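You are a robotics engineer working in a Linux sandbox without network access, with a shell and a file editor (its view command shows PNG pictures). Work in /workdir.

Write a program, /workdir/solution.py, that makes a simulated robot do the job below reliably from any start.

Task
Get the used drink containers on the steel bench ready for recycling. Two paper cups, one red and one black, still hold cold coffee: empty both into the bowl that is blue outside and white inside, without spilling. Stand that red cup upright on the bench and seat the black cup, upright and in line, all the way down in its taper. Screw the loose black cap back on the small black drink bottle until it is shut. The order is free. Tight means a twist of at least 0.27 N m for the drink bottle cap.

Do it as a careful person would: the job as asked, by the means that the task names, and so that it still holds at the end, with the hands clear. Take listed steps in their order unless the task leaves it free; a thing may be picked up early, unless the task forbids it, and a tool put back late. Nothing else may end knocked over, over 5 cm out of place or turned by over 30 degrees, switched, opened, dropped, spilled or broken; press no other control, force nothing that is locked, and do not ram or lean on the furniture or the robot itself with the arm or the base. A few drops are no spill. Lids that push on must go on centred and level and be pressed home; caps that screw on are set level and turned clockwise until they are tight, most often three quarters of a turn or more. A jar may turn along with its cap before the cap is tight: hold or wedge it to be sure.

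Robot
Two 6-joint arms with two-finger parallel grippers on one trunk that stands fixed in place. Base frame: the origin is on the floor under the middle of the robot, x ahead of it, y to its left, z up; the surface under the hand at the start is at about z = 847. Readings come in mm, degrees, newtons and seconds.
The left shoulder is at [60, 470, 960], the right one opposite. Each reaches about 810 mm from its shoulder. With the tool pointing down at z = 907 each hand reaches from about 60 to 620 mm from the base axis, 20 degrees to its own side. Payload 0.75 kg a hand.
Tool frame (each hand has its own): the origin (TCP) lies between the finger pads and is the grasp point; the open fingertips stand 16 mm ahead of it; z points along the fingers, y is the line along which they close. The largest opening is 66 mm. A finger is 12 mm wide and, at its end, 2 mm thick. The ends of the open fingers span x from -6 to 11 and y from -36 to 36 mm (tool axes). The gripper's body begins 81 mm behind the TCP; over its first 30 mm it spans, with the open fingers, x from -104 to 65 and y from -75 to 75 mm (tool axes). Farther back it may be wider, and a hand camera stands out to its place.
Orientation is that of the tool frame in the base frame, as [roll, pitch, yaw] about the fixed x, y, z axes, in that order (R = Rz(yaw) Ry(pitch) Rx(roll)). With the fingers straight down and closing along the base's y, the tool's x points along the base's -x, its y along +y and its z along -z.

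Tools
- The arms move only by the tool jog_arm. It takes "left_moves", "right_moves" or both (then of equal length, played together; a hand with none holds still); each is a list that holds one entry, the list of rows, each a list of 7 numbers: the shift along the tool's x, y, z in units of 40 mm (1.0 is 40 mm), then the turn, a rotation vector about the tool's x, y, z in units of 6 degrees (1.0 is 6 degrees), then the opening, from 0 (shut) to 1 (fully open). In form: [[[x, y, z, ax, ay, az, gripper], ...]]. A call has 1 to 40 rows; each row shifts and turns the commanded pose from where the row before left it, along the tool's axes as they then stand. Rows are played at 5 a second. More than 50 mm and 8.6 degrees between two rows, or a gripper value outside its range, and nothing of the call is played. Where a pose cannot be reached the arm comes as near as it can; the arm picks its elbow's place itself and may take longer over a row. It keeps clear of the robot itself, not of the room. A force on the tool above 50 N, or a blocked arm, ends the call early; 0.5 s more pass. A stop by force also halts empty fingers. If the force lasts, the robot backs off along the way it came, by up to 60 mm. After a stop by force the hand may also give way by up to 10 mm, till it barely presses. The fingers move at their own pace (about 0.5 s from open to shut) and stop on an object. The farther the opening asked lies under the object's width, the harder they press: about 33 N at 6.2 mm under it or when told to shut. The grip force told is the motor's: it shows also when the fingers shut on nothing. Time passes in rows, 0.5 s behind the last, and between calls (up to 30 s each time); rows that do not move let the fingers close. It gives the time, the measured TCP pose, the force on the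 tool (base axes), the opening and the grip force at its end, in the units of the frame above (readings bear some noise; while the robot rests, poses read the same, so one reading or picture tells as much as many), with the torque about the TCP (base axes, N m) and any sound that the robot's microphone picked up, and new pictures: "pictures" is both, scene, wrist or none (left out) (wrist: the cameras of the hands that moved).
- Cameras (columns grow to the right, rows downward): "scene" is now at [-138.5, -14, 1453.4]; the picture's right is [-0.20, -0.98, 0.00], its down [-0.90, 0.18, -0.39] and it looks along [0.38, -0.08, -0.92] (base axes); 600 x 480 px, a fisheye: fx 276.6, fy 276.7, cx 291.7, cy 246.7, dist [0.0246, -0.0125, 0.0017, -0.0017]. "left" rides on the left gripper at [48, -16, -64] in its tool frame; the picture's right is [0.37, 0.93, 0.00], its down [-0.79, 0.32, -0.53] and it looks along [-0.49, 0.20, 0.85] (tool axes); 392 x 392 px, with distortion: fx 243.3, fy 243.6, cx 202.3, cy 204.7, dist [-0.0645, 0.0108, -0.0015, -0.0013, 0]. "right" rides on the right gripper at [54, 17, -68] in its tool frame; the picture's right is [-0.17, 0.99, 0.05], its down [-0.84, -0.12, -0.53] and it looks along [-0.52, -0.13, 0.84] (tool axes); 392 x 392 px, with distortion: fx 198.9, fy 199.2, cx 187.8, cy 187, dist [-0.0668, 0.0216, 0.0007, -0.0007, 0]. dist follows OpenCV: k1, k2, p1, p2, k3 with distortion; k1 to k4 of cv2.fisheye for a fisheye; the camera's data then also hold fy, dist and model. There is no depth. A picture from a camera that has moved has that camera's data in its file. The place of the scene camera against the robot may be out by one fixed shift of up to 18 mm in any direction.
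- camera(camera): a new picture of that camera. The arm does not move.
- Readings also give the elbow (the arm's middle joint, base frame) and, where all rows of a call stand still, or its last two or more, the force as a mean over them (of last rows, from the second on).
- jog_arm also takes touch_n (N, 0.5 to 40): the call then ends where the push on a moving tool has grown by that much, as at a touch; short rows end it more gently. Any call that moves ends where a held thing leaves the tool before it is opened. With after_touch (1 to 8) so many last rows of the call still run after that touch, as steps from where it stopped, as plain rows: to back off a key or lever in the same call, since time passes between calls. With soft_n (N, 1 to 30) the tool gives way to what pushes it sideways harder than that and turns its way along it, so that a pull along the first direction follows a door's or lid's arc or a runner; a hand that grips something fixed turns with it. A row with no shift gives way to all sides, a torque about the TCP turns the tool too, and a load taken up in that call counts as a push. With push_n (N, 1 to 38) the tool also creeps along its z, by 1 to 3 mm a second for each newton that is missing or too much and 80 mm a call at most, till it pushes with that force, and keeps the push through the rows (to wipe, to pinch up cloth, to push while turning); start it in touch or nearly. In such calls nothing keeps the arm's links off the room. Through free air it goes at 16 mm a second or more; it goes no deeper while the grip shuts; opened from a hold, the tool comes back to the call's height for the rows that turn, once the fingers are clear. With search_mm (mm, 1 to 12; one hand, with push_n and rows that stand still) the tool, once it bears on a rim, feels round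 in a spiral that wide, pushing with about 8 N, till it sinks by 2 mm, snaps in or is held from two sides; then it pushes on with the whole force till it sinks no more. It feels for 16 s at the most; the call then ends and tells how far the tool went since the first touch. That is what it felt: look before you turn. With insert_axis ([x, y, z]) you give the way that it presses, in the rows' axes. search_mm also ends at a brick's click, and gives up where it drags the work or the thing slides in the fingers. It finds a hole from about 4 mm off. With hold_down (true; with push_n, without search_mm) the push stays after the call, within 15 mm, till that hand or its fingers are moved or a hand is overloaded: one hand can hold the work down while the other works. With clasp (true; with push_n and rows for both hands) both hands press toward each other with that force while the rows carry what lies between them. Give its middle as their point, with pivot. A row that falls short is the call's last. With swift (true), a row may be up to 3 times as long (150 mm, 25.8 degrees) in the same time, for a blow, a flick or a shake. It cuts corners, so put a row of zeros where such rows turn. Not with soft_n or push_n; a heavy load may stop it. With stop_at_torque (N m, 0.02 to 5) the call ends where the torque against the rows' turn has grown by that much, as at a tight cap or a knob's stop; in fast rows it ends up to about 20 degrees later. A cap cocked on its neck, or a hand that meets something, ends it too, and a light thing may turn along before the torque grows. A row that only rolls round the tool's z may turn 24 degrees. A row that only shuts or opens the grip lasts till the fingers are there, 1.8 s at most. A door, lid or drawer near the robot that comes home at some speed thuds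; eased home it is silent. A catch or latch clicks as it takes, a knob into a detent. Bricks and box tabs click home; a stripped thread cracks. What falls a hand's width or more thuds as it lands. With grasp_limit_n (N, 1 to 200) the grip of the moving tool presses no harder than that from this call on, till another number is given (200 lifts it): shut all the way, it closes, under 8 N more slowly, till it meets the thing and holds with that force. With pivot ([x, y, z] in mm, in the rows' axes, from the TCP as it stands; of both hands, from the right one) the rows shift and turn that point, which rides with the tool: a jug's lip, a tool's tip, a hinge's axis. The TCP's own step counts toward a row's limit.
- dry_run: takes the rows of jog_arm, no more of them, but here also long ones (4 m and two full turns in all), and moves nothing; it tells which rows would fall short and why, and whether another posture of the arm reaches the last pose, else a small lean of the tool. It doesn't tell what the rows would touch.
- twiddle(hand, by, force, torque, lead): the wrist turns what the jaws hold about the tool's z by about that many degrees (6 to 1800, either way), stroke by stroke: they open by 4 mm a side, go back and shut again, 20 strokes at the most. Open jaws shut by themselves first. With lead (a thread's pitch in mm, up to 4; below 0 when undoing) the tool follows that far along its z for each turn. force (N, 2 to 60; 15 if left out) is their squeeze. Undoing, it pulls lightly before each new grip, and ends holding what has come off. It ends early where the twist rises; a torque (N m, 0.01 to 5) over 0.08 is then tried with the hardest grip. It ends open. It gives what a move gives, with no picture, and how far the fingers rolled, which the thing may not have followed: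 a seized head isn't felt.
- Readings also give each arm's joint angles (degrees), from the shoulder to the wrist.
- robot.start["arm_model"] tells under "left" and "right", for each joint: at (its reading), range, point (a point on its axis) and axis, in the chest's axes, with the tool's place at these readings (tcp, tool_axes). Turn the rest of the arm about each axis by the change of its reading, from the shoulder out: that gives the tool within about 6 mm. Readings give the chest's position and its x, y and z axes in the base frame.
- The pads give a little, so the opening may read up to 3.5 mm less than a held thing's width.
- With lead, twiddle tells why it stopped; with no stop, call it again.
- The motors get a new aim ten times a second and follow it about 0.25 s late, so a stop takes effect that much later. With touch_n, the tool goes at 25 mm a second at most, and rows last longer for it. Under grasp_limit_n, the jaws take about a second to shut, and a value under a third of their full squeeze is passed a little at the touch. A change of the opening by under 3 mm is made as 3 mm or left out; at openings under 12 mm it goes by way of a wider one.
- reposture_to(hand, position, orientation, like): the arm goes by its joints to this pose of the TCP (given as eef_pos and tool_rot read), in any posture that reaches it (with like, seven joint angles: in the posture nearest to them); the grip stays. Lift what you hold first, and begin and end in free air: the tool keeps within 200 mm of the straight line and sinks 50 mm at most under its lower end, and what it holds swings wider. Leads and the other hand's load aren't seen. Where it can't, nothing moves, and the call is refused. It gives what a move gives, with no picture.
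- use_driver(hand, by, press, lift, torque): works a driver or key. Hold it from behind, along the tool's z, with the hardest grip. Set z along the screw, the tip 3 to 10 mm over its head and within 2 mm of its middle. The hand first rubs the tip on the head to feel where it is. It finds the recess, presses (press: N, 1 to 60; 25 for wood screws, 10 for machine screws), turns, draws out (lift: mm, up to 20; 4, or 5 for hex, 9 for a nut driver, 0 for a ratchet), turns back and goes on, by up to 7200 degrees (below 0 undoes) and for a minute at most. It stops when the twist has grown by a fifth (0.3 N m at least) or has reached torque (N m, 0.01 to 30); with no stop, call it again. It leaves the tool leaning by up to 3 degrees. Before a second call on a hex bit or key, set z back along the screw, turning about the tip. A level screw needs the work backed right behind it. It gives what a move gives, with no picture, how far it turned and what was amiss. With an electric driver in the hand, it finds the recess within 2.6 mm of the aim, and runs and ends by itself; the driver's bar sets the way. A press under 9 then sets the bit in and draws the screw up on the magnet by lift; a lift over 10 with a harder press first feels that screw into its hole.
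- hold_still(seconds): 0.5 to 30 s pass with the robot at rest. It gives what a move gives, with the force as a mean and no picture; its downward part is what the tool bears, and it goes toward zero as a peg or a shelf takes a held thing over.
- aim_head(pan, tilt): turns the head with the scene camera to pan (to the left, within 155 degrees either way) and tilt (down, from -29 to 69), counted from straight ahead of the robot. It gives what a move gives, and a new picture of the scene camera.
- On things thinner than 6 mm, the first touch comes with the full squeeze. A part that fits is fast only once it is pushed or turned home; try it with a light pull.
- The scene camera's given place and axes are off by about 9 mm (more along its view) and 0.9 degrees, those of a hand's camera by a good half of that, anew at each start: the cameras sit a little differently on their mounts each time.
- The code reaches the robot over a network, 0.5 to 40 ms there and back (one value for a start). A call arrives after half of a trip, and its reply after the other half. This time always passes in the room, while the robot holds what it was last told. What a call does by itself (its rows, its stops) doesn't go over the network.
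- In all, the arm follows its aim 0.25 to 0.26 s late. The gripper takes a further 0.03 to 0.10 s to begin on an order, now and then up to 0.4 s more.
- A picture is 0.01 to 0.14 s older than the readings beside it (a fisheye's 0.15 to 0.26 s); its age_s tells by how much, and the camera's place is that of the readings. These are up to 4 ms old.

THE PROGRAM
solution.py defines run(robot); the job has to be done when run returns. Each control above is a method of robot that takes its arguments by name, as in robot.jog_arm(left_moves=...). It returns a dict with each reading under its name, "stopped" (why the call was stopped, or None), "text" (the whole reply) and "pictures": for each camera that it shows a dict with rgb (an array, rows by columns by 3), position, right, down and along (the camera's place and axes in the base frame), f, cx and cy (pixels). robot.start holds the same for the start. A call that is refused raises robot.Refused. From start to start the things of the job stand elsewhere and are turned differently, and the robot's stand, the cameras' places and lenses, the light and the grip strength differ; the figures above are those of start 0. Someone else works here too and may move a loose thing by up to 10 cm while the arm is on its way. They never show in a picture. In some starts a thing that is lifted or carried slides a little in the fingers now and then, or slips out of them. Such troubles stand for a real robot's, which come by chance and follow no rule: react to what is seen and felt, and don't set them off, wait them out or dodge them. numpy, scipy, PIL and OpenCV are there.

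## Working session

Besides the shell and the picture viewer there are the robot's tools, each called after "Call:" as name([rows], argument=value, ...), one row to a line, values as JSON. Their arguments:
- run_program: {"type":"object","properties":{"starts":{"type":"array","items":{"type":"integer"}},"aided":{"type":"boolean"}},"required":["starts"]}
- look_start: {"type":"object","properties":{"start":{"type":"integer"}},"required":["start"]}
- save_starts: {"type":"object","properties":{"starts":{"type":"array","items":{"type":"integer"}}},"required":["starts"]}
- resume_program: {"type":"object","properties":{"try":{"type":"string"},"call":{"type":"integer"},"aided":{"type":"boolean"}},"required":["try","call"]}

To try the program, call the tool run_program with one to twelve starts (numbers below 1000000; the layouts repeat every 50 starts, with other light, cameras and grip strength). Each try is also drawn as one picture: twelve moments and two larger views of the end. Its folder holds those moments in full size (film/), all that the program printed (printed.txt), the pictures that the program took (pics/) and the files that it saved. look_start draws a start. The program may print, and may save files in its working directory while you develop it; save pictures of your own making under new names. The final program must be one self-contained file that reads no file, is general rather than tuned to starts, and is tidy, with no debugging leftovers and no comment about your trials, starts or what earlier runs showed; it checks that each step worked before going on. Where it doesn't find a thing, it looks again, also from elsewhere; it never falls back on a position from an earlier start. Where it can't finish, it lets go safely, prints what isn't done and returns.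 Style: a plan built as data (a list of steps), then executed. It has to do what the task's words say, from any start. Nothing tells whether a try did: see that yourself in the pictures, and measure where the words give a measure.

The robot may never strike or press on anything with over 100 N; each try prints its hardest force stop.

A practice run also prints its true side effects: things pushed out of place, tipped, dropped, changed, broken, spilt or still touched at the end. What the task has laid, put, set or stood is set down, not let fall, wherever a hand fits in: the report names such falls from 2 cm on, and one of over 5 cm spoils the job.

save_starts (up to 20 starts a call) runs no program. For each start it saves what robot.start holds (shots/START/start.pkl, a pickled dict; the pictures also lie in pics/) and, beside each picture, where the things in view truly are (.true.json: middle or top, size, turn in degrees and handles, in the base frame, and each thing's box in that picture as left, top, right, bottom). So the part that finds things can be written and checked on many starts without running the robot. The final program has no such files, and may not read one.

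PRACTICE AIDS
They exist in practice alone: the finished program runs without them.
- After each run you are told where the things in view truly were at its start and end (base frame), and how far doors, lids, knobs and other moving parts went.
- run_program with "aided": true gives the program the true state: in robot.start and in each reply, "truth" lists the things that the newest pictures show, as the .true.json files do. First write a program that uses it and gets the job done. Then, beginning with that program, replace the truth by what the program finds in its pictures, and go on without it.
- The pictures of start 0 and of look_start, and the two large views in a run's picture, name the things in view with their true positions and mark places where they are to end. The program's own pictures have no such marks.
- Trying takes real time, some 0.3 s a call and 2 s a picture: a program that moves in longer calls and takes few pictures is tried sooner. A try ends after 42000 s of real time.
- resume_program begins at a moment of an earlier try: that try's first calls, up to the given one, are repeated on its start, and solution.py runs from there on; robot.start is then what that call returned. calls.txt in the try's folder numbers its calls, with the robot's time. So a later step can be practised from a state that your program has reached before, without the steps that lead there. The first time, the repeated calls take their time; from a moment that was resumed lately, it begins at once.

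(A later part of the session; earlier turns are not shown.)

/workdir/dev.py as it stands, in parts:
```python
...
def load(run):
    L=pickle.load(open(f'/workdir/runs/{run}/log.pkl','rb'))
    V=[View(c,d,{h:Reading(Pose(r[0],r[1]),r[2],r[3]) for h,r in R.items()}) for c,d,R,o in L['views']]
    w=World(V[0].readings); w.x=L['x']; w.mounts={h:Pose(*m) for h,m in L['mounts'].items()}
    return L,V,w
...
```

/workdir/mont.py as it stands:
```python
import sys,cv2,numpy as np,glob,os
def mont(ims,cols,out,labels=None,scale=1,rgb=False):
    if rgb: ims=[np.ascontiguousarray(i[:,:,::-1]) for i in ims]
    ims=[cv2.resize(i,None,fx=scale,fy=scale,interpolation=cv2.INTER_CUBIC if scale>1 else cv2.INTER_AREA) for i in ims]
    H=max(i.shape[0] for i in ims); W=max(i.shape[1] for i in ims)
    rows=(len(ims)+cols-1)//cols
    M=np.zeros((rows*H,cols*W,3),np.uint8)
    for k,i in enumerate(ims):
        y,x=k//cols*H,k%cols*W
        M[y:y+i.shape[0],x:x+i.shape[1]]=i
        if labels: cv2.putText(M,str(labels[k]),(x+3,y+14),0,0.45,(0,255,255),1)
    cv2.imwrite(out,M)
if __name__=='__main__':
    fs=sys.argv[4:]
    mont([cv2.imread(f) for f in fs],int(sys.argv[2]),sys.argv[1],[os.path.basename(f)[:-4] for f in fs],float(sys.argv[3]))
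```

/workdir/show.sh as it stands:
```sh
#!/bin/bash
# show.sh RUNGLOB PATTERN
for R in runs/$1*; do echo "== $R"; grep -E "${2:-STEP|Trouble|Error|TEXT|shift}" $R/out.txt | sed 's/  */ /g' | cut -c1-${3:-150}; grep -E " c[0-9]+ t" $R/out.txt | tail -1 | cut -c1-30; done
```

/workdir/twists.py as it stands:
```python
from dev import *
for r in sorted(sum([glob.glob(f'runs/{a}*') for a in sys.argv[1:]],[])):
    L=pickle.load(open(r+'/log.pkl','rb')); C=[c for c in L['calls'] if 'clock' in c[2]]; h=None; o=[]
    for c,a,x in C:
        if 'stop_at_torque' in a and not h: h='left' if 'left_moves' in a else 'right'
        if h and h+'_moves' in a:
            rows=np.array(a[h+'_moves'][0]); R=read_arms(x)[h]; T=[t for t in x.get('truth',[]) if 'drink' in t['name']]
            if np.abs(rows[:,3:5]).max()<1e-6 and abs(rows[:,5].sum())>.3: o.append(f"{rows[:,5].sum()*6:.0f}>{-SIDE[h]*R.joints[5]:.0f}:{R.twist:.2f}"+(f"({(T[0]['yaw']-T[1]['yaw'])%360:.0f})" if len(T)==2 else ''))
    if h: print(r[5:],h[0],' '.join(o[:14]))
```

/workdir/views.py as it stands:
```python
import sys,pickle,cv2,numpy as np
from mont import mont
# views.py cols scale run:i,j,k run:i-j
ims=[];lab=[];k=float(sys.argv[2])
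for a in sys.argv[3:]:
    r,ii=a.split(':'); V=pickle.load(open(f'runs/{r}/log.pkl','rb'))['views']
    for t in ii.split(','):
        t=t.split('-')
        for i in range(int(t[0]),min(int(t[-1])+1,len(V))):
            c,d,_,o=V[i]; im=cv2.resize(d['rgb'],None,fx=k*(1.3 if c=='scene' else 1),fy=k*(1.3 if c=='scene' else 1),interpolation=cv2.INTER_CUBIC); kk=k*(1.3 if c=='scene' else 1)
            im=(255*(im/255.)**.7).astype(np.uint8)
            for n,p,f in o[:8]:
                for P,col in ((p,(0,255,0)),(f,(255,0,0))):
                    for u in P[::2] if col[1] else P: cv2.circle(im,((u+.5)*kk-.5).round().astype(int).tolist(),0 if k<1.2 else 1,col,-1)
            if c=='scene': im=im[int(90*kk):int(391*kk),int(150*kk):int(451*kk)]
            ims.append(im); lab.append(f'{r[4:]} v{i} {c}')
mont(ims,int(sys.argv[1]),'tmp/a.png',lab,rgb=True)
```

Call:
run_program(starts=[52,58,18,19,23,24,25,26,36,37,38,39], aided=true)

```text
start 52: the program ran to its end; ended at 364 s after 228 calls; force stops 0; side effects: none; picture: runs/030_start52/film.png
truly, at the start (base frame, mm): used paper cup middle [480.0, 131.0, 888.0], turned -131.0 degrees; used bowl middle [546.0, 9.0, 893.0], turned 122.0 degrees; steel bench top top [1023.0, 182.0, 859.0], turned -135.0 degrees; used paper cup middle [605.0, 222.0, 888.0], turned 5.0 degrees; empty drink bottle middle [455.0, -240.0, 940.0], turned -141.0 degrees; drink bottle cap middle [447.0, -66.0, 865.0], turned 169.0 degrees
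truly, at the end (base frame, mm): used paper cup middle [482.0, 132.0, 888.0], turned -130.0 degrees; used bowl middle [546.0, 9.0, 893.0], turned 122.0 degrees; steel bench top top [1023.0, 182.0, 859.0], turned -135.0 degrees; used paper cup middle [482.0, 132.0, 916.0], turned -17.0 degrees; empty drink bottle middle [379.0, -125.0, 940.0], turned -129.0 degrees; dryer start button middle [548.0, -601.0, 1199.0], slid to -0.0 (shut 0.0, open 4.0); drink bottle cap middle [379.0, -125.0, 1018.0], turned -151.0 degrees
truly, parts that move: dryer start button slides from 0 (shut) to 4 (open) mm: -0 at the start, -0 to -0 on the way, -0 at the end; steel bench drawer slides from 0 (shut) to 605 (open) mm: 0 at the start, 0 to 0 on the way, 0 at the end
All steps are done.

start 58: the program ran to its end; ended at 520 s after 339 calls; force stops 0; side effects: none; picture: runs/030_start58/film.png
truly, at the start (base frame, mm): used paper cup middle [434.0, -6.0, 886.0], turned 177.0 degrees; used bowl middle [588.0, 49.0, 890.0], turned -69.0 degrees; steel bench top top [706.0, 490.0, 856.0], turned -84.0 degrees; used paper cup middle [403.0, 159.0, 886.0], turned -34.0 degrees; empty drink bottle middle [459.0, -149.0, 937.0], turned 67.0 degrees; drink bottle cap middle [537.0, -120.0, 862.0], turned -72.0 degrees
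truly, at the end (base frame, mm): used paper cup middle [448.0, -52.0, 886.0], turned 164.0 degrees; used bowl middle [588.0, 49.0, 890.0], turned -69.0 degrees; steel bench top top [706.0, 490.0, 856.0], turned -84.0 degrees; used paper cup middle [448.0, -51.0, 913.0], turned -16.0 degrees; empty drink bottle middle [474.0, -148.0, 937.0], turned 127.0 degrees; drink bottle cap middle [474.0, -148.0, 1016.0], turned -53.0 degrees; used fork middle [525.0, 314.0, 867.0], turned -48.0 degrees
truly, parts that move: steel bench drawer slides from 0 (shut) to 605 (open) mm: 0 at the start, 0 to 0 on the way, 0 at the end
All steps are done.

start 18: the program ran to its end; ended at 431 s after 269 calls; force stops 0; side effects: none; picture: runs/030_start18/film.png
truly, at the start (base frame, mm): used paper cup middle [327.0, 75.0, 877.0], turned -76.0 degrees; used bowl middle [560.0, 55.0, 882.0], turned -176.0 degrees; steel bench top top [642.0, 428.0, 848.0], turned -88.0 degrees; used paper cup middle [323.0, 185.0, 877.0], turned 168.0 degrees; empty drink bottle middle [479.0, -195.0, 929.0], turned 18.0 degrees; drink bottle cap middle [415.0, -181.0, 854.0], turned -64.0 degrees
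truly, at the end (base frame, mm): used paper cup middle [326.0, 74.0, 877.0], turned -70.0 degrees; used bowl middle [560.0, 55.0, 882.0], turned -176.0 degrees; steel bench top top [642.0, 428.0, 848.0], turned -88.0 degrees; used paper cup middle [326.0, 74.0, 905.0], turned 157.0 degrees; empty drink bottle middle [468.0, -203.0, 929.0], turned -103.0 degrees; drink bottle cap middle [468.0, -203.0, 1007.0], turned -83.0 degrees; used fork middle [538.0, 332.0, 859.0], turned -82.0 degrees
truly, parts that move: steel bench drawer slides from 0 (shut) to 605 (open) mm: 0 at the start, 0 to 0 on the way, 0 at the end
All steps are done.

start 19: the program ran to its end; ended at 448 s after 275 calls; force stops 0; side effects: none; picture: runs/030_start19/film.png
truly, at the start (base frame, mm): used paper cup middle [326.0, -104.0, 879.0], turned 72.0 degrees; used bowl middle [480.0, -39.0, 884.0], turned -169.0 degrees; steel bench top top [613.0, 401.0, 850.0], turned -90.0 degrees; used paper cup middle [383.0, 129.0, 879.0], turned 138.0 degrees; empty drink bottle middle [506.0, -198.0, 931.0], turned -94.0 degrees; drink bottle cap middle [372.0, -204.0, 856.0], turned -54.0 degrees; used fork middle [453.0, 290.0, 860.0], turned -127.0 degrees; used teaspoon middle [555.0, 281.0, 857.0], turned -82.0 degrees
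truly, at the end (base frame, mm): used paper cup middle [306.0, -169.0, 879.0], turned -178.0 degrees; used bowl middle [480.0, -39.0, 884.0], turned -169.0 degrees; steel bench top top [613.0, 401.0, 850.0], turned -90.0 degrees; used paper cup middle [306.0, -169.0, 907.0], turned -148.0 degrees; empty drink bottle middle [509.0, -199.0, 931.0], turned -90.0 degrees; drink bottle cap middle [509.0, -199.0, 1009.0], turned 49.0 degrees; used fork middle [453.0, 290.0, 860.0], turned -127.0 degrees; used teaspoon middle [555.0, 281.0, 857.0], turned -82.0 degrees
truly, parts that move: steel bench drawer slides from 0 (shut) to 605 (open) mm: 0 at the start, 0 to 0 on the way, 0 at the end
Trying to set the cap on the bottle: the bottle slipped out of the right hand
All steps are done.

start 23: the program ran to its end; ended at 448 s after 273 calls; force stops 0; side effects: none; picture: runs/030_start23/film.png
truly, at the start (base frame, mm): used paper cup middle [334.0, 10.0, 882.0], turned -109.0 degrees; used bowl middle [509.0, 42.0, 887.0], turned -92.0 degrees; steel bench top top [662.0, 378.0, 853.0], turned -91.0 degrees; used paper cup middle [341.0, 170.0, 882.0], turned -144.0 degrees; empty drink bottle middle [535.0, -211.0, 934.0], turned 82.0 degrees; drink bottle cap middle [413.0, -196.0, 859.0], turned -133.0 degrees; used fork middle [495.0, 297.0, 864.0], turned -89.0 degrees
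truly, at the end (base frame, mm): used paper cup middle [331.0, 2.0, 882.0], turned -118.0 degrees; used bowl middle [509.0, 42.0, 887.0], turned -92.0 degrees; steel bench top top [662.0, 378.0, 853.0], turned -91.0 degrees; used paper cup middle [331.0, 2.0, 910.0], turned -46.0 degrees; empty drink bottle middle [529.0, -201.0, 934.0], turned -35.0 degrees; drink bottle cap middle [529.0, -201.0, 1012.0], turned -142.0 degrees; used fork middle [495.0, 297.0, 864.0], turned -89.0 degrees
truly, parts that move: steel bench drawer slides from 0 (shut) to 605 (open) mm: 0 at the start, 0 to 0 on the way, 0 at the end
All steps are done.

start 24: the program ran to its end; ended at 661 s after 394 calls; force stops 0; side effects: none; picture: runs/030_start24/film.png
truly, at the start (base frame, mm): used paper cup middle [373.0, -75.0, 870.0], turned 68.0 degrees; used bowl middle [544.0, 92.0, 875.0], turned 148.0 degrees; steel bench top top [692.0, 407.0, 841.0], turned -97.0 degrees; used paper cup middle [372.0, 67.0, 870.0], turned -97.0 degrees; empty drink bottle middle [498.0, -272.0, 922.0], turned -86.0 degrees; drink bottle cap middle [373.0, -156.0, 847.0], turned -145.0 degrees
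truly, at the end (base frame, mm): used paper cup middle [324.0, 1.0, 870.0], turned 101.0 degrees; used bowl middle [544.0, 92.0, 875.0], turned 148.0 degrees; steel bench top top [692.0, 407.0, 841.0], turned -97.0 degrees; used paper cup middle [324.0, 1.0, 898.0], turned -109.0 degrees; empty drink bottle middle [499.0, -279.0, 922.0], turned -90.0 degrees; drink bottle cap middle [499.0, -279.0, 1000.0], turned 179.0 degrees
truly, parts that move: steel bench drawer slides from 0 (shut) to 605 (open) mm: 0 at the start, 0 to 0 on the way, 0 at the end; dryer start button slides from 0 (shut) to 4 (open) mm: -0 at the start, -0 to -0 on the way, -0 at the end
Trying to set the cap on the bottle: the cap keeps evading the right hand
Trying to set the cap on the bottle: the fingers missed the cap
All steps are done.

start 25: the program ran to its end; ended at 390 s after 229 calls; force stops 0; side effects: none; picture: runs/030_start25/film.png
truly, at the start (base frame, mm): used paper cup middle [385.0, -58.0, 877.0], turned -169.0 degrees; used bowl middle [537.0, 31.0, 882.0], turned -85.0 degrees; steel bench top top [673.0, 488.0, 848.0], turned -86.0 degrees; used paper cup middle [410.0, 282.0, 877.0], turned -177.0 degrees; empty drink bottle middle [499.0, -194.0, 929.0], turned -32.0 degrees; drink bottle cap middle [460.0, -113.0, 854.0], turned -51.0 degrees
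truly, at the end (base frame, mm): used paper cup middle [381.0, 69.0, 877.0], turned -142.0 degrees; used bowl middle [537.0, 31.0, 882.0], turned -85.0 degrees; steel bench top top [673.0, 488.0, 848.0], turned -86.0 degrees; used paper cup middle [381.0, 69.0, 904.0], turned 149.0 degrees; empty drink bottle middle [401.0, -170.0, 929.0], turned -13.0 degrees; drink bottle cap middle [401.0, -170.0, 1007.0], turned -31.0 degrees; used fork middle [572.0, 408.0, 859.0], turned -117.0 degrees
truly, parts that move: steel bench drawer slides from 0 (shut) to 605 (open) mm: 0 at the start, 0 to 0 on the way, 0 at the end
All steps are done.

start 26: the program ran to its end; ended at 372 s after 235 calls; force stops 0; side effects: none; picture: runs/030_start26/film.png
truly, at the start (base frame, mm): used paper cup middle [355.0, -28.0, 880.0], turned -37.0 degrees; used bowl middle [551.0, 5.0, 885.0], turned -111.0 degrees; steel bench top top [645.0, 356.0, 851.0], turned -85.0 degrees; used paper cup middle [413.0, 121.0, 880.0], turned -35.0 degrees; empty drink bottle middle [459.0, -178.0, 932.0], turned 106.0 degrees; drink bottle cap middle [456.0, -243.0, 857.0], turned -113.0 degrees; used fork middle [532.0, 283.0, 862.0], turned -103.0 degrees
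truly, at the end (base frame, mm): used paper cup middle [376.0, 25.0, 880.0], turned -25.0 degrees; used bowl middle [551.0, 5.0, 885.0], turned -111.0 degrees; steel bench top top [645.0, 356.0, 851.0], turned -85.0 degrees; used paper cup middle [376.0, 25.0, 908.0], turned -32.0 degrees; empty drink bottle middle [380.0, -119.0, 932.0], turned 107.0 degrees; drink bottle cap middle [380.0, -119.0, 1010.0], turned 5.0 degrees; used fork middle [532.0, 283.0, 862.0], turned -103.0 degrees
truly, parts that move: steel bench drawer slides from 0 (shut) to 605 (open) mm: 0 at the start, 0 to 0 on the way, 0 at the end
All steps are done.

start 36: the program ran to its end; ended at 514 s after 279 calls; force stops 0; side effects: none; picture: runs/030_start36/film.png
truly, at the start (base frame, mm): used paper cup middle [266.0, -55.0, 872.0], turned -69.0 degrees; used bowl middle [517.0, -148.0, 877.0], turned 3.0 degrees; steel bench top top [636.0, 400.0, 843.0], turned -94.0 degrees; used paper cup middle [358.0, 171.0, 872.0], turned 53.0 degrees; empty drink bottle middle [540.0, -352.0, 924.0], turned -137.0 degrees; drink bottle cap middle [363.0, -168.0, 849.0], turned -146.0 degrees
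truly, at the end (base frame, mm): used paper cup middle [314.0, -12.0, 872.0], turned -80.0 degrees; used bowl middle [517.0, -148.0, 877.0], turned 3.0 degrees; steel bench top top [636.0, 400.0, 843.0], turned -94.0 degrees; used paper cup middle [314.0, -12.0, 899.0], turned 91.0 degrees; empty drink bottle middle [538.0, -347.0, 924.0], turned 113.0 degrees; drink bottle cap middle [538.0, -347.0, 1002.0], turned 28.0 degrees; used fork middle [510.0, 238.0, 854.0], turned -91.0 degrees
truly, parts that move: steel bench drawer slides from 0 (shut) to 605 (open) mm: 0 at the start, 0 to 0 on the way, 0 at the end; dryer start button slides from 0 (shut) to 4 (open) mm: -0 at the start, -0 to -0 on the way, -0 at the end
All steps are done.

start 37: the program ran to its end; ended at 448 s after 277 calls; force stops 0; side effects: none; picture: runs/030_start37/film.png
truly, at the start (base frame, mm): used paper cup middle [359.0, -90.0, 879.0], turned 24.0 degrees; used bowl middle [453.0, 70.0, 884.0], turned 84.0 degrees; steel bench top top [669.0, 442.0, 850.0], turned -92.0 degrees; used paper cup middle [369.0, 264.0, 879.0], turned -132.0 degrees; empty drink bottle middle [539.0, -143.0, 931.0], turned 86.0 degrees; drink bottle cap middle [414.0, -153.0, 856.0], turned -113.0 degrees; used fork middle [498.0, 347.0, 861.0], turned -113.0 degrees
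truly, at the end (base frame, mm): used paper cup middle [339.0, 158.0, 879.0], turned 69.0 degrees; used bowl middle [453.0, 70.0, 884.0], turned 84.0 degrees; steel bench top top [669.0, 442.0, 850.0], turned -92.0 degrees; used paper cup middle [339.0, 158.0, 906.0], turned -31.0 degrees; empty drink bottle middle [550.0, -149.0, 931.0], turned -34.0 degrees; used fork middle [498.0, 347.0, 861.0], turned -113.0 degrees; drink bottle cap middle [550.0, -149.0, 1009.0], turned -112.0 degrees
truly, parts that move: steel bench drawer slides from 0 (shut) to 605 (open) mm: 0 at the start, 0 to 0 on the way, 0 at the end
All steps are done.

start 38: the program ran to its end; ended at 460 s after 272 calls; force stops 0; side effects: none; picture: runs/030_start38/film.png
truly, at the start (base frame, mm): used paper cup middle [396.0, -16.0, 878.0], turned -38.0 degrees; used bowl middle [620.0, 43.0, 883.0], turned 30.0 degrees; steel bench top top [641.0, 467.0, 849.0], turned -85.0 degrees; used paper cup middle [328.0, 120.0, 878.0], turned -98.0 degrees; empty drink bottle middle [700.0, -211.0, 930.0], turned 102.0 degrees; drink bottle cap middle [456.0, -152.0, 855.0], turned -76.0 degrees
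truly, at the end (base frame, mm): used paper cup middle [438.0, 96.0, 878.0], turned -136.0 degrees; used bowl middle [620.0, 43.0, 883.0], turned 30.0 degrees; steel bench top top [641.0, 467.0, 849.0], turned -85.0 degrees; used paper cup middle [438.0, 96.0, 906.0], turned 159.0 degrees; empty drink bottle middle [665.0, -206.0, 930.0], turned -36.0 degrees; used fork middle [584.0, 354.0, 860.0], turned -102.0 degrees
truly, parts that move: steel bench drawer slides from 0 (shut) to 605 (open) mm: 0 at the start, 0 to 0 on the way, 0 at the end; dryer start button slides from 0 (shut) to 4 (open) mm: -0 at the start, -0 to -0 on the way, -0 at the end
All steps are done.

start 39: the program ran to its end; ended at 551 s after 309 calls; force stops 0; side effects: none; picture: runs/030_start39/film.png
truly, at the start (base frame, mm): used paper cup middle [346.0, 12.0, 889.0], turned -73.0 degrees; used bowl middle [538.0, 116.0, 893.0], turned 91.0 degrees; steel bench top top [660.0, 423.0, 859.0], turned -95.0 degrees; used paper cup middle [395.0, 253.0, 889.0], turned 57.0 degrees; empty drink bottle middle [517.0, -184.0, 940.0], turned -59.0 degrees; drink bottle cap middle [367.0, -130.0, 865.0], turned -113.0 degrees
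truly, at the end (base frame, mm): used paper cup middle [332.0, 27.0, 889.0], turned -73.0 degrees; used bowl middle [538.0, 116.0, 893.0], turned 91.0 degrees; steel bench top top [660.0, 423.0, 859.0], turned -95.0 degrees; used paper cup middle [332.0, 27.0, 916.0], turned 37.0 degrees; empty drink bottle middle [508.0, -169.0, 940.0], turned -52.0 degrees; drink bottle cap middle [508.0, -169.0, 1019.0], turned -86.0 degrees; used fork middle [526.0, 336.0, 870.0], turned -51.0 degrees
truly, parts that move: steel bench drawer slides from 0 (shut) to 605 (open) mm: 0 at the start, 0 to 0 on the way, 0 at the end
Trying to put the black cup in the red one: the black cup didn't go into the red one
All steps are done.
```

```bash
cd /workdir; cp -r src src_030; ./show.sh 030 " sits|coffee|tilt [0-9]+\.[0-9]+$" 100 | tr '\n' ' ' | sed 's/==/\n/g'; echo; python3 twists.py 030
```

```text
 runs/030_start18  tilt 107.70  coffee 163 0.04  tilt 106.03  sits [ 1.6 0.0 30.9] 1.05 TRUE [ 0.0 0.0 29.0] 0 0  sits [ 1.7 10.6 28.4] 5.30 TRUE [ 0.0 0.0 28.0] 0 0  coffee 174 0.03   c268 t431 w2255/34 reposture 
 runs/030_start19  tilt 108.35  coffee 136 0.07  tilt 106.83  sits [ 4.2 -7.2 26.5] 6.07 TRUE [ 0.0 0.0 28.0] 0 0  sits [ 4.1 -5.8 24.0] 7.69 TRUE [ 0.0 0.0 28.0] 0 0  coffee 143 0.03   c274 t448 w2178/42 reposture 
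 runs/030_start23  tilt 107.71  coffee 140 0.04  tilt 107.54  sits [-8.4 -6.9 24.0] 8.29 TRUE [ 0.0 0.0 28.0] 0 0  sits [-8.1 -1.6 25.5] 7.27 TRUE [ 0.0 0.0 28.0] 0 0  coffee 148 0.05   c272 t448 w2115/40 reposture 
 runs/030_start24  tilt 106.45  coffee 146 0.07  tilt 106.07  sits [ 1.4 4.2 27.0] 2.65 TRUE [ 0.0 0.0 28.0] 0 0  sits [ 0.0 6.2 24.4] 6.73 TRUE [ 0.0 0.0 28.0] 0 0  coffee 149 0.03   c393 t661 w2599/106 repostur 
 runs/030_start25  tilt 107.43  coffee 124 0.01  tilt 106.90  sits [-6.3 -5.4 25.6] 5.81 TRUE [ 0.0 0.0 28.0] 0 0  sits [-4.8 2.2 25.2] 4.93 TRUE [ 0.0 0.0 27.0] 0 0  coffee 117 0.00   c228 t389 w2165/36 reposture 
 runs/030_start26  tilt 107.54  coffee 103 0.02  tilt 106.01  sits [-1.5 6.0 26.5] 5.64 TRUE [ 0.0 0.0 28.0] 0 0  sits [-1.9 4.7 23.8] 6.37 TRUE [ 0.0 0.0 28.0] 0 0  coffee 101 0.00   c234 t372 w2158/31 reposture 
 runs/030_start36  tilt 108.37  coffee 172 0.03  tilt 108.00  sits [ 1.4 -5.9 26.4] 4.75 TRUE [ 0.0 0.0 28.0] 0 0  sits [ 0.0 -5.8 25.6] 4.26 TRUE [ 0.0 0.0 27.0] 0 0  coffee 187 0.03   c278 t514 w2046/64 reposture 
 runs/030_start37  tilt 106.12  coffee 137 0.04  tilt 106.14  sits [-6.5 -4.3 23.9] 7.75 TRUE [ 0.0 1.0 28.0] 0 0  sits [-5.8 -1.3 24.0] 6.21 TRUE [ 0.0 0.0 27.0] 0 0  coffee 134 0.01   c276 t448 w2154/47 reposture 
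 runs/030_start38  tilt 107.53  coffee 95 0.00  tilt 105.99  sits [ 0.7 -1.5 33.3] 4.72 TRUE [ 0.0 0.0 28.0] 0 0  sits [ 1.3 7.9 24.6] 8.24 TRUE [ 0.0 0.0 28.0] 0 0  coffee 96 0.00   c271 t460 w2257/58 reposture 
 runs/030_start39  tilt 106.22  coffee 155 0.10  tilt 103.86  sits [-0.1 7.8 27.8] 4.11 TRUE [ 0.0 0.0 27.0] 0 0  sits [-0.7 7.0 27.4] 4.63 TRUE [ 0.0 0.0 27.0] 0 0  coffee 163 0.05   c308 t551 w2120/82 reposture 
 runs/030_start52  tilt 107.06  coffee 87 0.00  tilt 108.45  sits [ 1.8 7.4 27.4] 4.06 TRUE [ 0.0 0.0 28.0] 0 0  sits [-0.3 4.9 25.5] 5.01 TRUE [ 0.0 0.0 28.0] 0 0  coffee 87 0.00   c227 t364 w2041/30 reposture 
 runs/030_start58  tilt 106.68  coffee 110 0.00  tilt 107.89  sits [-0.9 3.2 28.7] 3.02 TRUE [ 0.0 0.0 27.0] 0 0  sits [-8.7 2.5 28.5] 3.68 TRUE [ 0.0 1.0 27.0] 0 0  coffee 109 0.00   c338 t520 w2454/37 reposture 
030_start18 r 156>155:0.01(137) -310>-154:-0.06(138) 270>53:-0.09(340) 3>54:0.25(341) 3>56:0.45(341)
030_start19 r 156>155:0.02(18) -310>-155:-0.01(18) 270>49:0.08(222) 3>50:0.55(222)
030_start23 r 156>155:0.03(263) -310>-155:-0.02(262) 270>51:-0.06(107) 3>52:0.36(108)
030_start24 r 154>154:0.02(245) -310>-154:-0.03(245) 270>56:-0.00(86) 3>58:0.08(88) 3>61:0.14(91) 3>62:0.62(92)
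030_start25 r 153>154:0.07(171) -310>-154:-0.04(171) 270>54:-0.08(18) 3>55:0.40(19)
030_start26 r 155>155:0.07(257) -310>-154:-0.05(258) 270>54:-0.05(99) 3>56:0.03(102) 3>58:0.34(103) 3>61:0.42(104)
030_start36 r 155>155:0.06(86) -310>-154:-0.02(85) 270>116:0.11(354) -271>-154:0.00(354) 270>-71:-0.20(77) 3>-70:0.22(78) 3>-67:0.22(81) 3>-64:0.27(84) 3>-62:0.44(86)
030_start37 r 157>154:0.06(234) -309>-154:-0.02(234) 270>50:0.05(77) 3>51:0.48(78)
030_start38 r 156>155:0.06(202) -310>-155:-0.06(203) 270>55:-0.03(42) 3>57:0.07(44) 3>60:-0.01(46) 3>62:0.50(48)
030_start39 r 158>154:0.06(192) -309>-154:0.00(192) 270>52:-0.10(32) 3>54:0.04(33) 3>55:0.31(35) 3>57:0.75(37)
030_start52 r 152>154:0.03(174) -310>-154:-0.03(174) 270>55:-0.14(22) 3>57:0.27(23) 3>59:0.44(23)
030_start58 l 155>155:0.11(335) -310>-155:-0.01(335) 270>51:0.05(181) 3>52:0.53(182)
```

```bash
cd /workdir && cat relyaw.py; python3 - <<'E'
import pickle,os,numpy as np
for r in sorted(os.listdir('runs')):
    if not ('007'<=r[:3]<='016' or r in('021_start3','021_start4','021_start9')): continue
    try: L=pickle.load(open(f'runs/{r}/log.pkl','rb'))
    except Exception: continue
    out=[]
    for c,a,R in L['calls']:
        T=[t for t in R.get('truth',[]) if t['name']=='used paper cup']
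        if len(T)==2 and 'clock' in R:
            d=np.subtract(T[1]['centre'],T[0]['centre'])
            if np.hypot(*d[:2])<10 and abs(d[2])<40:
                s=f"{d[2]:.0f}/{T[1]['tilt']}/y{(T[1]['yaw']-T[0]['yaw'])%360:.0f}/g{min(R['left_finger_gap'],R['right_finger_gap']):.0f}"
                if not out or out[-1].split('/')[:2]!=s.split('/')[:2]: out.append(s)
    if out: print(r,*out[:14])
E
```

```text
from dev import *
for r in sorted(sum([glob.glob(f'runs/{a}*') for a in sys.argv[1:]],[])):
    L,V,w=load(r[5:]); C=[c for c in L['calls'] if 'clock' in c[2]]
    for i,(c,a,x) in enumerate(C):
        if a.get('grasp_limit_n')==6:
            h='left' if 'left_moves' in a else 'right'; at(L,w,sorted(L['snaps'])[i]); R=read_arms(x); tool=w.tool(h,R)
            T=[t for t in x['truth'] if 'paper' in t['name']]
            if not T: continue
            t=min(T,key=lambda t:np.linalg.norm(tool.p-t['centre']))
            ev=[('crack' if 'crack' in y['text'] else 'left') for _,_,y in C[i:i+9] if y['stopped']]
            print(r[5:],h[0],'relyaw %.0f'%((t['yaw']-heading_of(tool.axis))%180),'pitch %.0f'%(angle_between(tool.axis,Z)-90),tool.inverse()(np.array(t['centre'])),C[i+1][2][h+'_finger_gap'],ev)
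010_start0 27/0/y70/g66 26/0/y69/g50 39/1/y81/g49 27/0/y81/g66 26/0/y81/g50 28/0/y93/g66 28/1/y94/g48 26/1/y110/g66 25/1/y109/g49 30/1/y122/g47 28/1/y121/g66 26/0/y121/g50 36/1/y132/g50 27/0/y135/g66
011_start0 27/0/y70/g66 25/0/y70/g52 39/1/y59/g51 28/0/y61/g66 27/0/y62/g50 35/0/y53/g46 29/0/y51/g66 28/0/y50/g54 35/0/y40/g48 27/0/y37/g66 26/0/y38/g50 36/1/y27/g50 26/0/y32/g66 27/0/y32/g66
016_start1 36/2/y190/g46 32/2/y189/g46 28/2/y189/g46 25/2/y188/g46 22/1/y183/g49 22/0/y183/g51 23/0/y183/g51 27/0/y182/g66 28/0/y182/g66
016_start27 38/1/y79/g46 34/1/y79/g46 30/1/y79/g46 28/1/y79/g46 25/1/y78/g46 24/1/y78/g47 22/1/y80/g50 22/0/y79/g51 23/0/y79/g51 27/0/y79/g66
016_start8 38/2/y248/g46 33/2/y248/g46 31/1/y248/g46 29/1/y248/g46 25/0/y249/g46 24/1/y248/g46 22/1/y248/g50 26/0/y249/g66 27/0/y248/g66
021_start3 39/0/y79/g46 35/0/y79/g46 33/0/y78/g46 30/0/y79/g46 28/1/y79/g47 26/1/y75/g48 24/1/y73/g49 22/1/y72/g50 22/2/y72/g50 22/1/y71/g51 23/1/y72/g51 27/0/y72/g66
021_start4 38/3/y2/g46 35/3/y2/g46 34/3/y2/g46 31/3/y1/g46 28/3/y1/g46 25/3/y2/g46 23/1/y3/g47 22/0/y3/g50 23/0/y5/g51 27/0/y5/g66 28/0/y5/g66
021_start9 36/4/y197/g45 34/4/y197/g45 32/4/y196/g45 29/3/y196/g45 27/2/y196/g46 24/2/y196/g49 23/2/y194/g50 22/2/y192/g50 21/1/y191/g50 22/1/y191/g51 25/0/y187/g66 27/0/y187/g66
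```

```bash
cd /workdir
grep -B14 -A12 "Trouble" runs/030_start19/out.txt | sed 's/  */ /g' | cut -c1-170 | grep -v "sight v.* \(bowl\|cap\|red\)"; cat inhand.py
```

```text
 c139 t250 w1809/32 r 10r z951.3 F [-10.7 -10.9 1.1] gap 66.00 0.10 
 settle right [-0.3 0.0 -1.4] 0.40 [ 0.0 -0.1 0.2 -0.4 0.2 0.0]
 c140 t251 w1810/32 r 1r z952.6 F [-3.4 -2.5 -6.3] gap 66.00 0.10 
 settle right [ 0.6 0.4 -0.2] 0.29 [ 0.0 -0.2 0.2 -0.4 0.2 0.0]
 c141 picture v42 right
 sight v42 right bottle ag 0.82 seen 0.78 chi 1 [ 0.5 -1.9 -0.7 0.2 -0.0 -0.1] 
 c142 t252 w1812/32 r 1r z950.8 F [ 0.5 -0.5 4.3] gap 66.00 0.10 
 settle right [ 1.2 -0.3 -0.8] 0.26 [ 0.0 -0.2 0.2 -0.4 0.2 0.0]
 c143 t253 w1813/32 r 1r z948.8 F [10.1 14.4 -3.6] gap 66.00 0.00 
 settle right [ 0.8 -0.1 -3.0] 0.57 [ 0.0 -0.3 0.3 -0.4 0.2 0.0]
 c144 t254 w1815/32 r 1r z951.1 F [ 0.9 1.7 -6.9] gap 66.00 0.10 
 settle right [-0.0 -0.2 -0.8] 0.28 [ 0.0 -0.4 0.2 -0.2 0.4 0.0]
 c145 t256 w1818/32 r 2r {'grasp_limit_n': 7} z952.5 F [ 1.6 2.3 -1.1] gap 46.90 5.80 
 c146 t257 w1821/32 r 5r z964.9 F [ 2.3 1.9 -8.2] gap 47.50 0.20 
 Trouble the bottle slipped out of the right hand
 c147 t259 w1823/32 r 2r z965.0 F [0.4 1.0 0.1] gap 65.00 0.10 
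 c148 t261 w1826/32 r 8r z1008.8 F [ 9.6 12.0 -3.3] gap 65.00 0.00 
 c149 t265 w1832/32 r 16r z1157.6 F [ -9.1 0.9 -12.2] gap 65.00 0.10 
 c150 t265 w1833/32 reposture_to r 0r {'hand': 'right', 'position': [306.8, -467.1, 1157.6], 'like': [0.5926109598475657, -18.26262216483077, 0.0, 90.05305092623982, 0.10
STEP 150 set the cap on the bottle
 c151 picture v43 scene
 sight v43 scene bottle ag 0.97 seen 1.00 chi 0 [ 1.6 -1.6 2.4 -0.0 -0.2 0.2] 
 shift 3.21 bottle right [300.0 -75.0 850.1]
 c152 t270 w1845/36 r 2r z1157.3 F [1.4 0.1 5.2] gap 65.00 0.10 
 c153 t274 w1852/37 r 16r z994.2 F [ -7.6 -13.3 -1.1] gap 65.00 0.10 
from dev import *
# inhand.py run hand idx t0 t1 : true cup pose in the (estimated) tool frame
for a in sys.argv[1:]:
    r,h,word,t0,t1=a.split(','); L,V,w=load(r); print(r)
    for c,args,x in L['calls']:
        if 'clock' in x and float(t0)<=x['clock']<=float(t1):
            R=read_arms(x); tool=w.tool(h,R); T=[t for t in x['truth'] if word in t['name']]
            if not T: continue
            t=min(T,key=lambda t:np.linalg.norm(tool.p-t['centre']))
            print(f"  t{x['clock']:.0f} gap {R[h].gap} f {x[h+'_finger_force']} rel",tool.inverse()(np.array(t['centre'])),'tilt',t['tilt'],'yaw',t.get('yaw'),'size',t['size'],'z',t['centre'][2], 'crack' if 'crack' in x['text'] else '')
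```

```bash
cd /workdir && python3 inhand.py "030_start19,right,empty drink,253,262"; grep -A1 "grasp_limit_n': 7" runs/030_start*/out.txt | grep -o "start[0-9]*\|gap .*" | tr '\n' ' ' | sed 's/start[0-9]* gap//g' | cut -c1-900; echo;  sed -n '/STEP.*set the cap/,/STEP.*seating/p' runs/030_start24/out.txt | grep -E "cap|STEP|shift|Trouble|limit|TEXT" | sed 's/  */ /g' | cut -c1-130
```

```text
030_start19
  t254 gap 66.0 f 0.1 rel [15.3  4.5 17.1] tilt 0 yaw -94.0 size [50.0, 50.0, 162.0] z 931.0 
  t256 gap 46.9 f 5.8 rel [16.7  5.0 17.6] tilt 0 yaw -94.0 size [50.0, 50.0, 162.0] z 931.0 
  t257 gap 47.5 f 0.2 rel [17.2  5.4 17.7] tilt 0 yaw -94.0 size [50.0, 50.0, 162.0] z 943.0 
  t259 gap 65.0 f 0.1 rel [27.0  5.3 24.8] tilt 0 yaw -94.0 size [50.0, 50.0, 162.0] z 931.0 
  t261 gap 65.0 f 0.0 rel [27.9  6.8 99.1] tilt 0 yaw -94.0 size [50.0, 50.0, 162.0] z 931.0 
 47.10 4.90    47.10 5.30    46.50 6.70   start18  47.10 4.80    47.10 5.70    46.90 5.80    47.50 0.20    46.50 7.40    46.50 7.00    47.90 6.50   start19  46.20 6.60    46.20 6.80    47.50 6.40    47.50 6.00    46.60 8.20   start23  49.10 6.10    49.10 5.80    48.00 6.30    48.00 6.20    46.40 6.40   start24  48.60 4.50    48.60 4.40    46.50 4.10    46.50 5.10    45.20 5.60   start25  44.70 9.10    43.40 5.30    43.40 6.00   start26  46.30 4.70    46.10 4.80    44.50 8.00   start36  43.70 4.80    42.70 6.20    48.80 7.80    48.80 7.90    46.60 7.90   start37  48.30 4.50    48.30 5.00    46.20 5.90    45.90 6.10    46.20 7.40   start38  46.50 5.70    46.50 4.60    45.20 4.70    45.10 4.50    44.20 5.20   start39  43.40 6.70    43.40 5.60    45.60 6.10    45.60 6.00    47.80 6.00   start52  46.30 4.50    46.30 4.30    46.30 5.50   start58  46.10 6.60    46.10 7.30   

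STEP 125 set the cap on the bottle
 sight v39 scene cap ag 1.00 seen 1.00 chi 2 [ 0.1 -0.5 1.0 -4.5 0.6 -0.7] 
 shift 4.96 bottle right [ 325.0 -125.0 841.7]
 c140 t300 w1970/69 r 2r {'grasp_limit_n': 7} z947.4 F [-10.6 -8.9 1.6] gap 48.00 6.30 
 shift 2.38 cap right [ 425.0 -225.0 842.0]
 sight v47 right cap ag 1.00 seen 1.00 chi 4 [ 0.4 2.4 1.3 0.1 -0.0 -0.0] 
 sight v48 right cap ag 0.97 seen 1.00 chi 1 [-0.1 -0.8 -1.3 -0.2 -0.0 -0.4] 
 sight v49 right cap ag 0.78 seen 1.00 chi 32 [-1.2 -4.1 0.1 6.7 -2.0 -0.6] MISS
 sight v49 right cap ag 0.69 seen 1.00 chi 27 [-25.4 2.6 5.5 2.7 -1.0 -1.5] MISS
 sight v49 right cap ag 0.42 seen 0.45 chi 123 [12.2 10.6 -1.7 4.5 -0.8 3.2] MISS
 sight v51 right cap ag 1.00 seen 1.00 chi 1 [ 0.1 1.0 0.5 0.2 -0.1 -0.2] 
 sight v52 right cap ag 0.99 seen 1.00 chi 1 [-0.1 -0.8 -1.2 -0.1 -0.0 -0.4] 
 sight v53 right cap ag 0.80 seen 1.00 chi 30 [-1.3 -4.1 -0.1 6.6 -1.9 0.2] MISS
 sight v53 right cap ag 0.71 seen 1.00 chi 26 [-25.5 2.5 5.5 2.5 -0.7 0.1] MISS
 sight v53 right cap ag 0.43 seen 0.46 chi 128 [12.3 12.1 5.9 -2.8 1.4 4.1] MISS
 sight v53 right cap ag 0.13 seen 0.79 chi 36 [-36.4 -5.9 16.6 -1.7 0.4 -0.9] MISS
 sight v55 right cap ag 0.97 seen 1.00 chi 1 [ 0.2 1.4 0.4 0.2 -0.1 -0.2] 
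 sight v56 right cap ag 0.96 seen 1.00 chi 1 [ 0.2 1.0 -1.5 -0.1 -0.0 -0.4] 
 sight v57 right cap ag 0.78 seen 1.00 chi 28 [-1.4 -4.0 -1.2 6.3 -1.8 -0.2] MISS
 sight v57 right cap ag 0.78 seen 1.00 chi 30 [-25.2 3.8 4.1 6.3 -1.8 -0.0] MISS
 sight v57 right cap ag 0.51 seen 0.49 chi 136 [12.5 11.8 1.5 -2.3 1.4 4.6] MISS
 sight v57 right cap ag 0.07 seen 0.50 chi 31 [-39.1 3.0 30.1 -0.3 0.1 -0.0] MISS
 sight v59 right cap ag 0.99 seen 1.00 chi 1 [-0.2 -1.1 -1.2 -0.0 -0.0 -0.1] 
 sight v60 right cap ag 0.96 seen 1.00 chi 0 [-0.0 0.7 -0.0 0.0 -0.1 -0.3] 
 sight v61 right cap ag 0.79 seen 1.00 chi 26 [-1.1 -3.8 -0.8 6.3 -1.9 0.1] MISS
 sight v61 right cap ag 0.78 seen 1.00 chi 31 [-33.5 6.4 3.4 6.2 -1.8 -0.0] MISS
 sight v61 right cap ag 0.20 seen 0.57 chi 74 [ 8.5 9.0 -0.9 -0.6 0.1 -0.4] MISS
 sight v61 right cap ag 0.03 seen 0.76 chi 25 [-27.1 -1.0 25.3 0.2 -0.0 0.2] MISS
 Trouble the cap keeps evading the right hand
STEP 220 set the cap on the bottle
 shift 3.21 bottle None [ 326.7 -122.6 841.1]
 shift 2.38 cap right [ 425.0 -225.0 841.0]
 sight v65 right cap ag 0.99 seen 1.00 chi 0 [ 0.2 0.8 0.1 0.1 -0.1 -0.1] 
 sight v66 right cap ag 0.96 seen 1.00 chi 1 [ 0.2 1.2 -1.3 -0.2 -0.0 -0.5] 
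 sight v67 right cap ag 0.72 seen 1.00 chi 19 [-1.2 -4.9 -1.4 2.5 -0.8 -0.5] 
 c247 t441 w2271/87 r 2r {'grasp_limit_n': 18} z856.3 F [-1.5 -9.6 23.5] gap 35.50 15.80 
 Trouble the fingers missed the cap
STEP 251 set the cap on the bottle
 shift 3.21 bottle None [ 326.6 -122.7 840.5]
 shift 2.38 cap right [ 425.0 -225.0 840.5]
 sight v70 right cap ag 0.95 seen 1.00 chi 1 [ 1.9 -1.2 0.4 0.2 -0.0 0.3] 
 sight v71 right cap ag 0.96 seen 1.00 chi 1 [ 0.9 0.9 -0.1 -0.2 -0.0 -0.4] 
 sight v72 right cap ag 0.72 seen 1.00 chi 16 [-0.9 -4.3 -1.3 2.7 -0.8 0.0] 
 c279 t489 w2349/100 r 2r {'grasp_limit_n': 18} z856.1 F [-2.9 10.4 12.8] gap 30.10 16.30 
 sight v73 right cap ag 0.63 seen 0.78 chi -0 [ 1.3 2.5 1.9 -0.8 0.1 0.8] 
 sight v74 right cap ag 0.72 seen 0.66 chi -2 [-6.2 -2.1 -0.4 0.2 -1.0 -0.2] 
 sight v75 right cap ag 1.00 seen 1.00 chi 2 [ 1.1 2.2 1.9 0.8 -0.1 0.4] 
 sight v76 right cap ag 0.99 seen 1.00 chi 1 [-0.1 1.2 -0.2 -2.6 -0.9 -1.0] 
 sight v77 right cap ag 1.00 seen 1.00 chi 0 [ 0.1 0.6 -0.6 0.2 -0.2 -0.1] 
 sight v78 right cap ag 0.99 seen 1.00 chi 0 [ 0.3 0.2 -0.5 -1.5 0.4 0.1] 
 c307 t524 w2394/101 r 2r {'grasp_limit_n': 18} z857.6 F [-8.0 -4.8 2.9] gap 29.80 16.10 
 sight v79 right cap ag 0.79 seen 0.66 chi -0 [ 0.5 -0.2 -0.2 -0.1 -0.3 -0.0] 
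 c326 t558 w2455/102 l 2r {'grasp_limit_n': 7} z933.8 F [ 0.8 -16.0 -2.3] gap 46.40 6.40 
STEP 326 seating right
```

```bash
cd /workdir && python3 views.py 3 1.5 030_start24:48,49,67,72,73,74; python3 inhand.py "030_start24,right,bottle cap,436,444" "030_start24,right,bottle cap,487,505"; grep -E " c24[3-8] " -A1 runs/030_start24/out.txt | sed 's/  */ /g' | cut -c1-130
```

```text
030_start24
  t441 gap 35.5 f 15.8 rel [ 1.7  0.8 16.1] tilt 0 yaw -146.0 size [31.0, 30.0, 12.0] z 847.0 
  t442 gap 46.4 f 0.1 rel [ 1.7  4.8 16.6] tilt 0 yaw -146.0 size [31.0, 30.0, 12.0] z 847.0 
030_start24
  t489 gap 30.1 f 16.3 rel [ 0.2  2.3 17.5] tilt 0 yaw -147.0 size [31.0, 30.0, 12.0] z 847.0 
  t491 gap 29.8 f 16.3 rel [ 0.7  2.4 18.1] tilt 1 yaw -148.0 size [31.0, 30.0, 12.0] z 848.0 
  t494 gap 29.8 f 15.7 rel [ 1.1  3.2 16.7] tilt 1 yaw -157.0 size [31.0, 30.0, 12.0] z 864.0 
  t496 gap 29.8 f 16.3 rel [ 0.9  2.2 17.3] tilt 1 yaw -158.0 size [31.0, 30.0, 12.0] z 847.0 
  t497 gap 29.8 f 15.9 rel [ 1.4  2.1 17.0] tilt 1 yaw -158.0 size [31.0, 30.0, 12.0] z 847.0 
  t497 gap 29.8 f 16.0 rel [ 0.9  2.7 16.5] tilt 1 yaw -157.0 size [31.0, 30.0, 12.0] z 848.0 
  t498 gap 29.8 f 16.2 rel [ 1.0  2.4 17.4] tilt 1 yaw -157.0 size [31.0, 30.0, 12.0] z 848.0 
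  t499 gap 29.8 f 15.8 rel [ 0.7  2.6 16.4] tilt 1 yaw -157.0 size [31.0, 30.0, 12.0] z 849.0 
  t500 gap 29.8 f 16.3 rel [ 0.6  2.0 17.3] tilt 1 yaw -157.0 size [31.0, 30.0, 12.0] z 850.0 
  t500 gap 29.8 f 15.8 rel [ 1.7  2.4 17.2] tilt 1 yaw -157.0 size [31.0, 30.0, 12.0] z 848.0 
  t501 gap 29.8 f 15.3 rel [ 1.3  2.1 17.1] tilt 1 yaw -157.0 size [31.0, 30.0, 12.0] z 847.0 
  t502 gap 29.8 f 15.5 rel [ 1.2  2.3 17.2] tilt 2 yaw -158.0 size [31.0, 30.0, 12.0] z 847.0 
  t503 gap 29.8 f 16.0 rel [ 1.3  2.3 17.1] tilt 2 yaw -157.0 size [31.0, 30.0, 12.0] z 847.0 
  t504 gap 47.7 f 0.0 rel [-0.1  3.8 19.2] tilt 0 yaw -158.0 size [31.0, 30.0, 12.0] z 847.0 
 c243 t433 w2258/87 r 1r z856.5 F [10.9 -0.3 15.3] gap 47.40 0.00 
 settle right [1.0 1.9 2.3] 0.64 [ 1.0 1.1 0.4 -0.9 0.0 0.0]
 c244 t434 w2259/87 r 1r z856.5 F [ 0.7 -3.6 16.7] gap 47.40 0.10 
 settle right [1.0 1.8 2.3] 0.64 [ 1.0 1.2 0.4 -1.2 0.0 0.0]
 c245 t434 w2260/87 r 1r z856.4 F [ 1.9 -3.1 16.6] gap 47.00 0.10 
 settle right [0.9 1.7 2.0] 0.85 [ 1.0 1.3 0.4 -1.5 0.0 0.0]
 c246 t435 w2262/87 r 1r z856.4 F [-1.8 -3.3 16.3] gap 47.40 0.00 
 c247 t441 w2271/87 r 2r {'grasp_limit_n': 18} z856.3 F [-1.5 -9.6 23.5] gap 35.50 15.80 
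 Trouble the fingers missed the cap
 c248 t442 w2273/87 r 2r z856.7 F [ 4.1 -1.3 17.0] gap 46.40 0.10 
 c249 t444 w2276/87 r 8r z893.0 F [-3.5 0.5 -9.5] gap 47.40 0.20 
```

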